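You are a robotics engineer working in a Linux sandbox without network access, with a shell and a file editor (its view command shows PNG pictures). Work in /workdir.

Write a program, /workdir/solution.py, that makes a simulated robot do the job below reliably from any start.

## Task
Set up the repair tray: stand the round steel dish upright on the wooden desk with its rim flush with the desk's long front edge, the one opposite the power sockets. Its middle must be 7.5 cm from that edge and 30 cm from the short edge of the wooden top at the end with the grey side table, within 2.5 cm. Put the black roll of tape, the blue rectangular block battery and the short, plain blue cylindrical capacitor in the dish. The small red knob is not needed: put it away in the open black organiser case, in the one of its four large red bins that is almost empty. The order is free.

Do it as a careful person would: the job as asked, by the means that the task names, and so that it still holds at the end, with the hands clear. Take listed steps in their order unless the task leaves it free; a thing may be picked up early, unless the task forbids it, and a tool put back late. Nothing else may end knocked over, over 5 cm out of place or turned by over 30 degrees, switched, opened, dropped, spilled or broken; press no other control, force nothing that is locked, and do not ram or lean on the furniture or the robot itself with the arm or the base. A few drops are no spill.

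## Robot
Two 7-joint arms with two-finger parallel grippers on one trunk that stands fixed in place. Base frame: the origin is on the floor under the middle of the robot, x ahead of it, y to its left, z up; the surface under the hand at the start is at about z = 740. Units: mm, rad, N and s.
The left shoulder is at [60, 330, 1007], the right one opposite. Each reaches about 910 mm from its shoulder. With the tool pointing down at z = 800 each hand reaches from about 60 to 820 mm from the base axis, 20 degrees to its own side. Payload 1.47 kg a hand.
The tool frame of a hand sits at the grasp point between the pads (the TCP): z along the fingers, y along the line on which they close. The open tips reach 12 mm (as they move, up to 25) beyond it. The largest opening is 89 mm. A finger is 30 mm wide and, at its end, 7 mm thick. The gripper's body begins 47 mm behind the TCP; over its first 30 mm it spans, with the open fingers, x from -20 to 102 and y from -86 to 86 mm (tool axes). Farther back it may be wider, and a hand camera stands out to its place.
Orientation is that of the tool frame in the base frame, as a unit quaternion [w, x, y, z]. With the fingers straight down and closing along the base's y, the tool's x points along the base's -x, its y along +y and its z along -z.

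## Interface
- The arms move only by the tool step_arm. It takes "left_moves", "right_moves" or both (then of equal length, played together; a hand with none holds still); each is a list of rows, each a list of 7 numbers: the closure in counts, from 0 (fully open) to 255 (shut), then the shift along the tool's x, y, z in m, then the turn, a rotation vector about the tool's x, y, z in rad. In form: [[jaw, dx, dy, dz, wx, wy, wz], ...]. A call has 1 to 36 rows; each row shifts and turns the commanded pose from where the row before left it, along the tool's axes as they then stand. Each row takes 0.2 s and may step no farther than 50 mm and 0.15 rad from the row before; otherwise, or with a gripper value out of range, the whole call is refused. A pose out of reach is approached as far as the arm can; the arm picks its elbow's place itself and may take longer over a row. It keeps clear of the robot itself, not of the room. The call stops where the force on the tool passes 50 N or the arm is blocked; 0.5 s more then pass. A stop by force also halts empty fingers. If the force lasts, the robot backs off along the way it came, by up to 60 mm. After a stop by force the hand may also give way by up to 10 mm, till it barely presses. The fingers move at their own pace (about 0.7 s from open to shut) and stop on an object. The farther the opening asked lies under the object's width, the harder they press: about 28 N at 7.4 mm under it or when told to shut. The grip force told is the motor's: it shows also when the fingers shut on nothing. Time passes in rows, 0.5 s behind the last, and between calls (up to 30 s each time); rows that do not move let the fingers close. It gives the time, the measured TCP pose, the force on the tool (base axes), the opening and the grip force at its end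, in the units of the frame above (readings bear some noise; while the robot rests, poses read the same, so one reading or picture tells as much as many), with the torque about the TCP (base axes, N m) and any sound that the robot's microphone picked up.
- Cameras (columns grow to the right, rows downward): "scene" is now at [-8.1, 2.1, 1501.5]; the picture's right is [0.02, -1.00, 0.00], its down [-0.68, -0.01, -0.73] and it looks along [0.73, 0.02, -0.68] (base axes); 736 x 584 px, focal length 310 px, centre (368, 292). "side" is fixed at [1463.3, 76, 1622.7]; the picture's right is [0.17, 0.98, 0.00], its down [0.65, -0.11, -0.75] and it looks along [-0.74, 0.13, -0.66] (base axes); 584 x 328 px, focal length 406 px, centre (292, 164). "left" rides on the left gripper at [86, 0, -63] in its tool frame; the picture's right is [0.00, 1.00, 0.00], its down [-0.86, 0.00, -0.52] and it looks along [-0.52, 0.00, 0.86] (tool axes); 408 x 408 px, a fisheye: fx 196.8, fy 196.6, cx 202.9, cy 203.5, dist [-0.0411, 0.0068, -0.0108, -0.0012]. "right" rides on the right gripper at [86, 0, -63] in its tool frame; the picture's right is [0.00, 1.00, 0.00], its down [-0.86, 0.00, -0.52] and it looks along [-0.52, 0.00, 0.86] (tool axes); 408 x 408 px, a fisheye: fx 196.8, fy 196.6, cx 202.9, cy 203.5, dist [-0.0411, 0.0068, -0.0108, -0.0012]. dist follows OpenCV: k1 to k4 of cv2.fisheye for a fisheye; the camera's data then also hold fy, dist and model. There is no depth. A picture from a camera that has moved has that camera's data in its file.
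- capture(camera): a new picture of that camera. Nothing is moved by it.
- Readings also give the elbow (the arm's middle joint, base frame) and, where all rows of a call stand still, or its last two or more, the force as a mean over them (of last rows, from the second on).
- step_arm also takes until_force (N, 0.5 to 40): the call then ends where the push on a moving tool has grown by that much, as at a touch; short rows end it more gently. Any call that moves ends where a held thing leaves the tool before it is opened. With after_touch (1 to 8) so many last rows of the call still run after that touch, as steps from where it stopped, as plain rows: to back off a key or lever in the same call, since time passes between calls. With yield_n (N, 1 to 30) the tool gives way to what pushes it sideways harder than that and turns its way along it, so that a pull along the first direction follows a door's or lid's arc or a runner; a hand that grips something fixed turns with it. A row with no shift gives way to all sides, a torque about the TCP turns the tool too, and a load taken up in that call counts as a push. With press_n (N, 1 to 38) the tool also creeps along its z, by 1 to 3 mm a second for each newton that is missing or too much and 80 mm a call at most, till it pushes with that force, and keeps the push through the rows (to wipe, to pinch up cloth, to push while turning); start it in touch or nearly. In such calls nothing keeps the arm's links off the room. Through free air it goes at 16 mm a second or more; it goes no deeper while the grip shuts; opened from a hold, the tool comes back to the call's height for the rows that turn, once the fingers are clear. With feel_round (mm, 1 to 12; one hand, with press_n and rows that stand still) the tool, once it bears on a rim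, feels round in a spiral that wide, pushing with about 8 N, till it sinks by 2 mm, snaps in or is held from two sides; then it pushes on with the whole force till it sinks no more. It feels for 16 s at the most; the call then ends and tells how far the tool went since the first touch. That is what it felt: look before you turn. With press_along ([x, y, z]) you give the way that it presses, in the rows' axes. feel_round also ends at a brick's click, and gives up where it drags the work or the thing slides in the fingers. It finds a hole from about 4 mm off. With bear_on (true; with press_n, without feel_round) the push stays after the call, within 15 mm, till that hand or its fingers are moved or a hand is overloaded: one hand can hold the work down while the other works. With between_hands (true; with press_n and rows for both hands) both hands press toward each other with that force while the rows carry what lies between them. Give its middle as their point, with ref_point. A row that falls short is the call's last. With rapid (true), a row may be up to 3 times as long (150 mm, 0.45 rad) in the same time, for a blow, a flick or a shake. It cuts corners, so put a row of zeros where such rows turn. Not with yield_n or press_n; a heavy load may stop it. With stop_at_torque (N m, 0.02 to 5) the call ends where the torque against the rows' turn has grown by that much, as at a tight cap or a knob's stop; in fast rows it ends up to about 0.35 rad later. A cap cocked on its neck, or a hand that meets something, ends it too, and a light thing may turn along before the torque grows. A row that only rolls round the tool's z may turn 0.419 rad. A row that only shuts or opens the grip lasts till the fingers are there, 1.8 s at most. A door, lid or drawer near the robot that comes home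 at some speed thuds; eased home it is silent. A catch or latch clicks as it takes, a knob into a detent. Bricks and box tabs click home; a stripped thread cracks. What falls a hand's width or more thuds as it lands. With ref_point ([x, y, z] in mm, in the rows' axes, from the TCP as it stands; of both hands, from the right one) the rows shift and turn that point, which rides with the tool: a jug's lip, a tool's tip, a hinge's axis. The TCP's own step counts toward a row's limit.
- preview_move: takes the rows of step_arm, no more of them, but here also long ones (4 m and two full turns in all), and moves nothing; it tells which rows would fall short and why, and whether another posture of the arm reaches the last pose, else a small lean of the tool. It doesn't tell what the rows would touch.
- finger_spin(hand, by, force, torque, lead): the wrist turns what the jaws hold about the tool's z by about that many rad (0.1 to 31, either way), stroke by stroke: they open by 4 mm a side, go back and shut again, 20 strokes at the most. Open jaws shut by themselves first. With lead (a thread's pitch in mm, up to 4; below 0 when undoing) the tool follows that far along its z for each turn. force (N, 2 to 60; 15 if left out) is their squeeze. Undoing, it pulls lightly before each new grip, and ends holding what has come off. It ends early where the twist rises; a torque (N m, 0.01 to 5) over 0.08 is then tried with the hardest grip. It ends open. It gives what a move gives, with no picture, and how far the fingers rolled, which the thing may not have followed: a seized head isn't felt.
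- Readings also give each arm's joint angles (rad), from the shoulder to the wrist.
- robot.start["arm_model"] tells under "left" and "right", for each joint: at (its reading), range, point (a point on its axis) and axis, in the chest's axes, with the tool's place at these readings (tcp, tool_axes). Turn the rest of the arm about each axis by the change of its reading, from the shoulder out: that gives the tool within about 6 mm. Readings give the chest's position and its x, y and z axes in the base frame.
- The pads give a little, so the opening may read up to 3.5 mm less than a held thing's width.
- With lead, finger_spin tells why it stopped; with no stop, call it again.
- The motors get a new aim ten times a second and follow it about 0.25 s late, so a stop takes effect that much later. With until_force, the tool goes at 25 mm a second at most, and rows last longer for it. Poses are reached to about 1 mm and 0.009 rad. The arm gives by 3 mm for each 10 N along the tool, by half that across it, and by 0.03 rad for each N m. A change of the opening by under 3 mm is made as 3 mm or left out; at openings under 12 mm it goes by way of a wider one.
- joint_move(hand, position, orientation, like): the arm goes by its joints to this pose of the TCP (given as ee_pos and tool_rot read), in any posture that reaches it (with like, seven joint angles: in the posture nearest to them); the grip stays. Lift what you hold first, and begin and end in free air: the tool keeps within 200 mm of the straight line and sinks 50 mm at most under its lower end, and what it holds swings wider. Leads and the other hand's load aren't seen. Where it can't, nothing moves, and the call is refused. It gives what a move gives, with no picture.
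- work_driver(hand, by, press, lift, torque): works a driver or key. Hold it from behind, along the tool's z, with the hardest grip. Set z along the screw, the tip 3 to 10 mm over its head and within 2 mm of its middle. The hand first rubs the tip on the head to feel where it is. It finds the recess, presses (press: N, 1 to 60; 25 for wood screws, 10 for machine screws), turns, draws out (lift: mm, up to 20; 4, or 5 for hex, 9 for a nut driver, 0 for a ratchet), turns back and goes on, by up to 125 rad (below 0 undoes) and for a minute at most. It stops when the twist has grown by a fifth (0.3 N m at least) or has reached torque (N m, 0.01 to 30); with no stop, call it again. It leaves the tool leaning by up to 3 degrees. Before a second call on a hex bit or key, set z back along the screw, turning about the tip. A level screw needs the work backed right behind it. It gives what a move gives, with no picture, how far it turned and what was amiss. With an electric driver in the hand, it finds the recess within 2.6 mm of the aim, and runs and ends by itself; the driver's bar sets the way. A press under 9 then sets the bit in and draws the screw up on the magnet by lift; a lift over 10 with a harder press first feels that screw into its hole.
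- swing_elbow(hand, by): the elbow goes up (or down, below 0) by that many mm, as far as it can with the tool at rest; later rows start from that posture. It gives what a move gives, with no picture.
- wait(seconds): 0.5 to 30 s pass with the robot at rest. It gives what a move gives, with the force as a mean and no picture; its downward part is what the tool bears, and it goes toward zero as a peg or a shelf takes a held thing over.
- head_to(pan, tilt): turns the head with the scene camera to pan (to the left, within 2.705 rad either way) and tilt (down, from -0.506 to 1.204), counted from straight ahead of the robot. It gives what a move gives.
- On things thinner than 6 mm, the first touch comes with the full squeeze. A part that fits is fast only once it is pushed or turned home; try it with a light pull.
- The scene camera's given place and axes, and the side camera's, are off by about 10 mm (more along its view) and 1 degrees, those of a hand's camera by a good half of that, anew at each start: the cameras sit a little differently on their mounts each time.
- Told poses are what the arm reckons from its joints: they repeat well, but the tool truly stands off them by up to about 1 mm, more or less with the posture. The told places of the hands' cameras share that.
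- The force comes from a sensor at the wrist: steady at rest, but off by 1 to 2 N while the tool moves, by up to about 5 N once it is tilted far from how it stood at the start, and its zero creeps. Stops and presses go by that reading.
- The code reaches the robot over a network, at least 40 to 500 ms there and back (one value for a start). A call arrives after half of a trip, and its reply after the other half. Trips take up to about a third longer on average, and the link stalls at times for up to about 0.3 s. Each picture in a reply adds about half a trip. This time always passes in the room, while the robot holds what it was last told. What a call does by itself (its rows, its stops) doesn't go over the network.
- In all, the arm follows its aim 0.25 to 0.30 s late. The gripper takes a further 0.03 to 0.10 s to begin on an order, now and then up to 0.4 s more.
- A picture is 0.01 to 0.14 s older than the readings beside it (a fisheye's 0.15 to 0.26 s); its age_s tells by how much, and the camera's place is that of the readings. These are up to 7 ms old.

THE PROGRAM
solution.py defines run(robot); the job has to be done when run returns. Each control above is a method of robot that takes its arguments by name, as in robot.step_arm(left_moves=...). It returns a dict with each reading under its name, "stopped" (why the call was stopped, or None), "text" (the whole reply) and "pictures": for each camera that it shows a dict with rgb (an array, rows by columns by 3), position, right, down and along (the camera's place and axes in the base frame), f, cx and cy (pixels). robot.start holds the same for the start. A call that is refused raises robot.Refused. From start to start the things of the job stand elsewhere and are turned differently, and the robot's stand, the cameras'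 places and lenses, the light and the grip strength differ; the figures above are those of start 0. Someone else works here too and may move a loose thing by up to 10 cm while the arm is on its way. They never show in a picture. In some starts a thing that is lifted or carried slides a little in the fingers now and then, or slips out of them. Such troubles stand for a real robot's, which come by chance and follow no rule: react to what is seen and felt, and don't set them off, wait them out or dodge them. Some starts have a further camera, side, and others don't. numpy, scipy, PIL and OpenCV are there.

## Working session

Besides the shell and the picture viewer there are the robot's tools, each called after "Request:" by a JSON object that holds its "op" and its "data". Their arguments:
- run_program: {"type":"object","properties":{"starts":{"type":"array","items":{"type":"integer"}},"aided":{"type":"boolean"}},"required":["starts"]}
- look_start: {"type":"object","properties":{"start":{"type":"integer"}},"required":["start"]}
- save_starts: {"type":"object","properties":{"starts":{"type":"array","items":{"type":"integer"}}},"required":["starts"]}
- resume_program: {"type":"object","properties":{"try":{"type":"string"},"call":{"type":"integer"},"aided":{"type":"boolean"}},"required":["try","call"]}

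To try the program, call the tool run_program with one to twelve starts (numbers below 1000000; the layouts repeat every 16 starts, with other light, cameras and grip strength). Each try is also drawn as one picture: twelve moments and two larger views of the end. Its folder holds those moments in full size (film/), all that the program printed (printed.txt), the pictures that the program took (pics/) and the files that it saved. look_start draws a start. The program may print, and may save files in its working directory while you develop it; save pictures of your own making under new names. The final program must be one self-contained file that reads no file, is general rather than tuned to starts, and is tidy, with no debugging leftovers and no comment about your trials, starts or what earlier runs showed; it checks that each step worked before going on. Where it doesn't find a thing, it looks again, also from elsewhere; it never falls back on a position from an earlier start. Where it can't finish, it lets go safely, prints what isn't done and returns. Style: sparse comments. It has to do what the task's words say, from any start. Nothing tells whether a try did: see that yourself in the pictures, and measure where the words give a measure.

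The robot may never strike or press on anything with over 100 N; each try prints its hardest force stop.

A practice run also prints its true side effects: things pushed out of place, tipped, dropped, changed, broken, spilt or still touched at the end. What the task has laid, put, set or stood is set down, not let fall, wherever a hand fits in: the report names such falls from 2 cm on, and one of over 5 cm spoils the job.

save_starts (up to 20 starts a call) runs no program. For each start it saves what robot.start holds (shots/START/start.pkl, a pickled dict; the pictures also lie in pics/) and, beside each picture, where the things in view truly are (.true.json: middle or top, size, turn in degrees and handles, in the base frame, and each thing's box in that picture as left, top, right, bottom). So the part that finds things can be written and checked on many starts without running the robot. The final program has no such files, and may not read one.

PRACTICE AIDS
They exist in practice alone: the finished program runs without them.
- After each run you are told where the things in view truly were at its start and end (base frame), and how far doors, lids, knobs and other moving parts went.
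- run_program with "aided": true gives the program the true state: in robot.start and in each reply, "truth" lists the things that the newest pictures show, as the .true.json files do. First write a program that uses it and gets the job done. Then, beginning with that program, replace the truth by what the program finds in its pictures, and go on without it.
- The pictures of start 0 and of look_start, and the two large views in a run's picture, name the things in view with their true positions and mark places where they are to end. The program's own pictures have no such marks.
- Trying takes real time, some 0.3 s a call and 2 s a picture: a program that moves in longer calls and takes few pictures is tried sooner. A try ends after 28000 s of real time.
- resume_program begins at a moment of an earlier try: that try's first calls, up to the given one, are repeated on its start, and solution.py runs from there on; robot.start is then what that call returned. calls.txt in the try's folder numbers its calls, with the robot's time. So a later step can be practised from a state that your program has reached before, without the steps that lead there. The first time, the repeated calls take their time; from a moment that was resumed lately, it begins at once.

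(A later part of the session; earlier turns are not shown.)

View /tmp/knobcheck_2015.png

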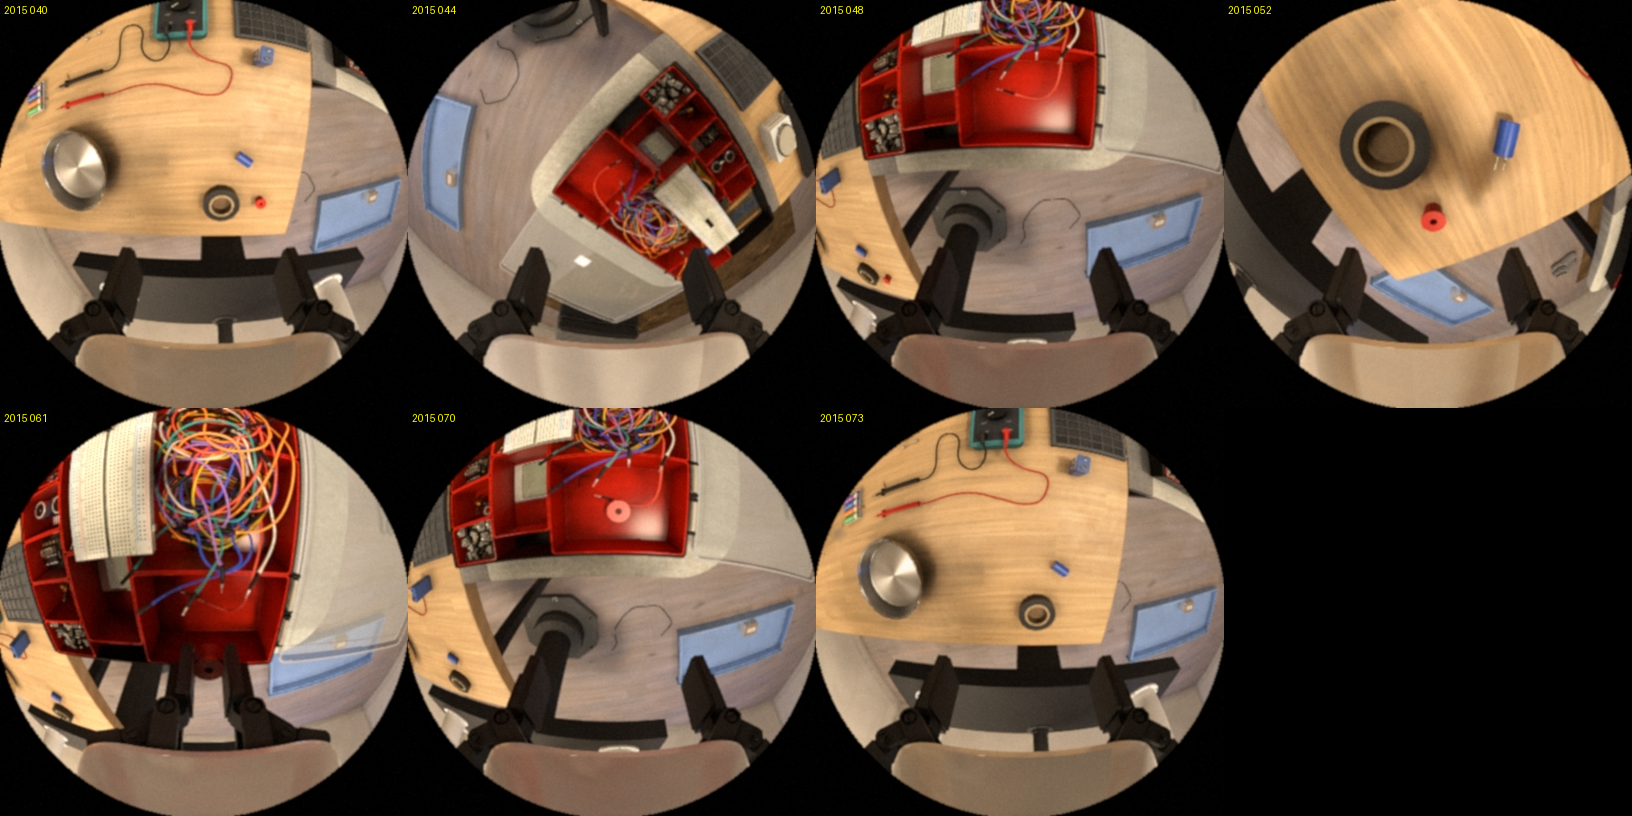

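View /tmp/knobcheck_2017.png

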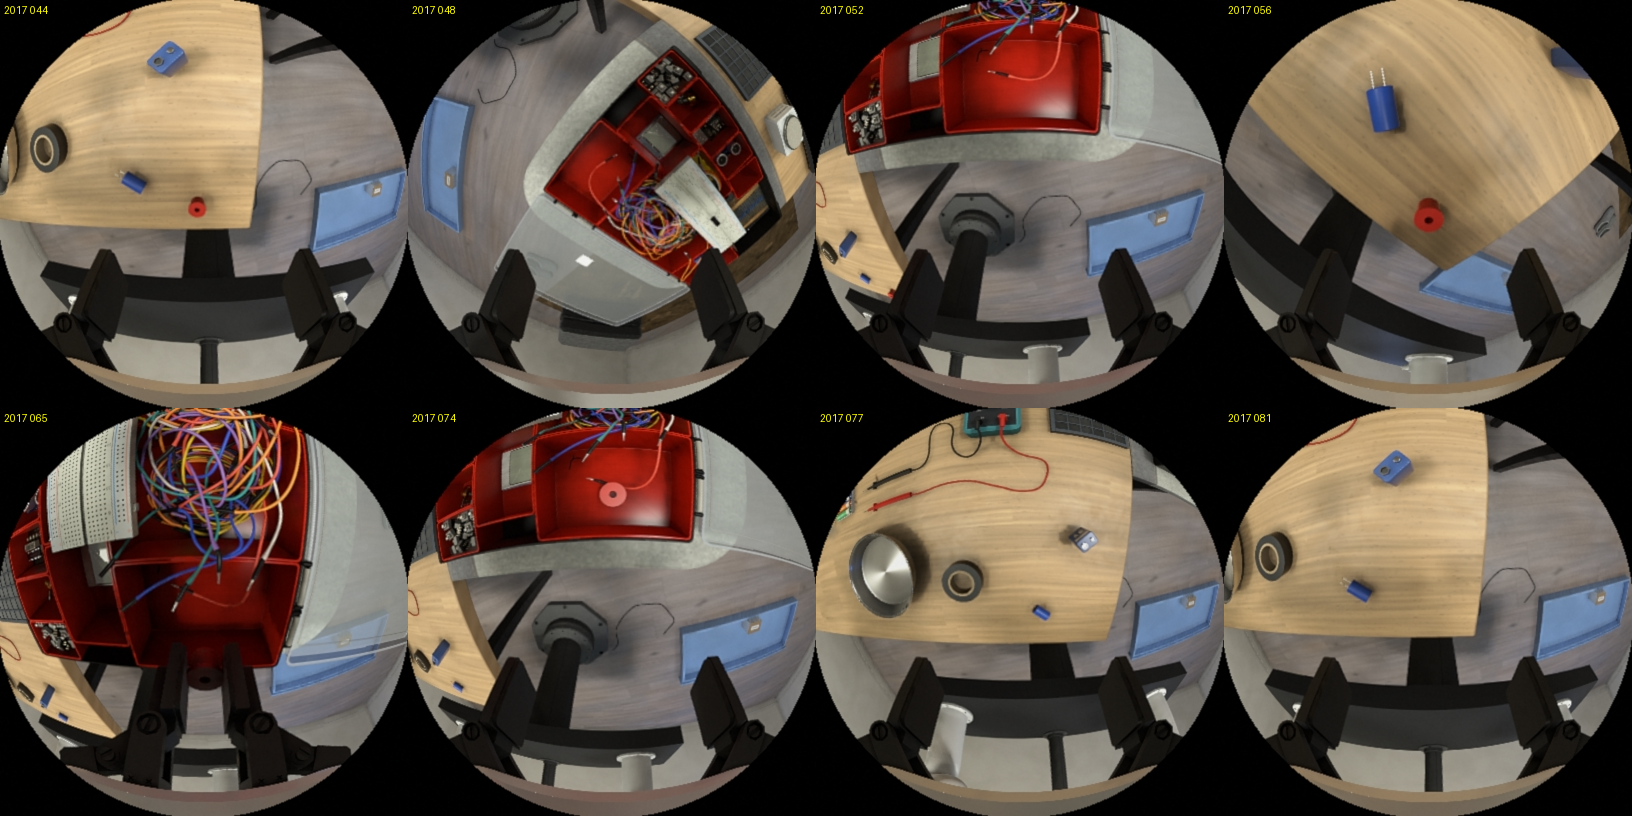

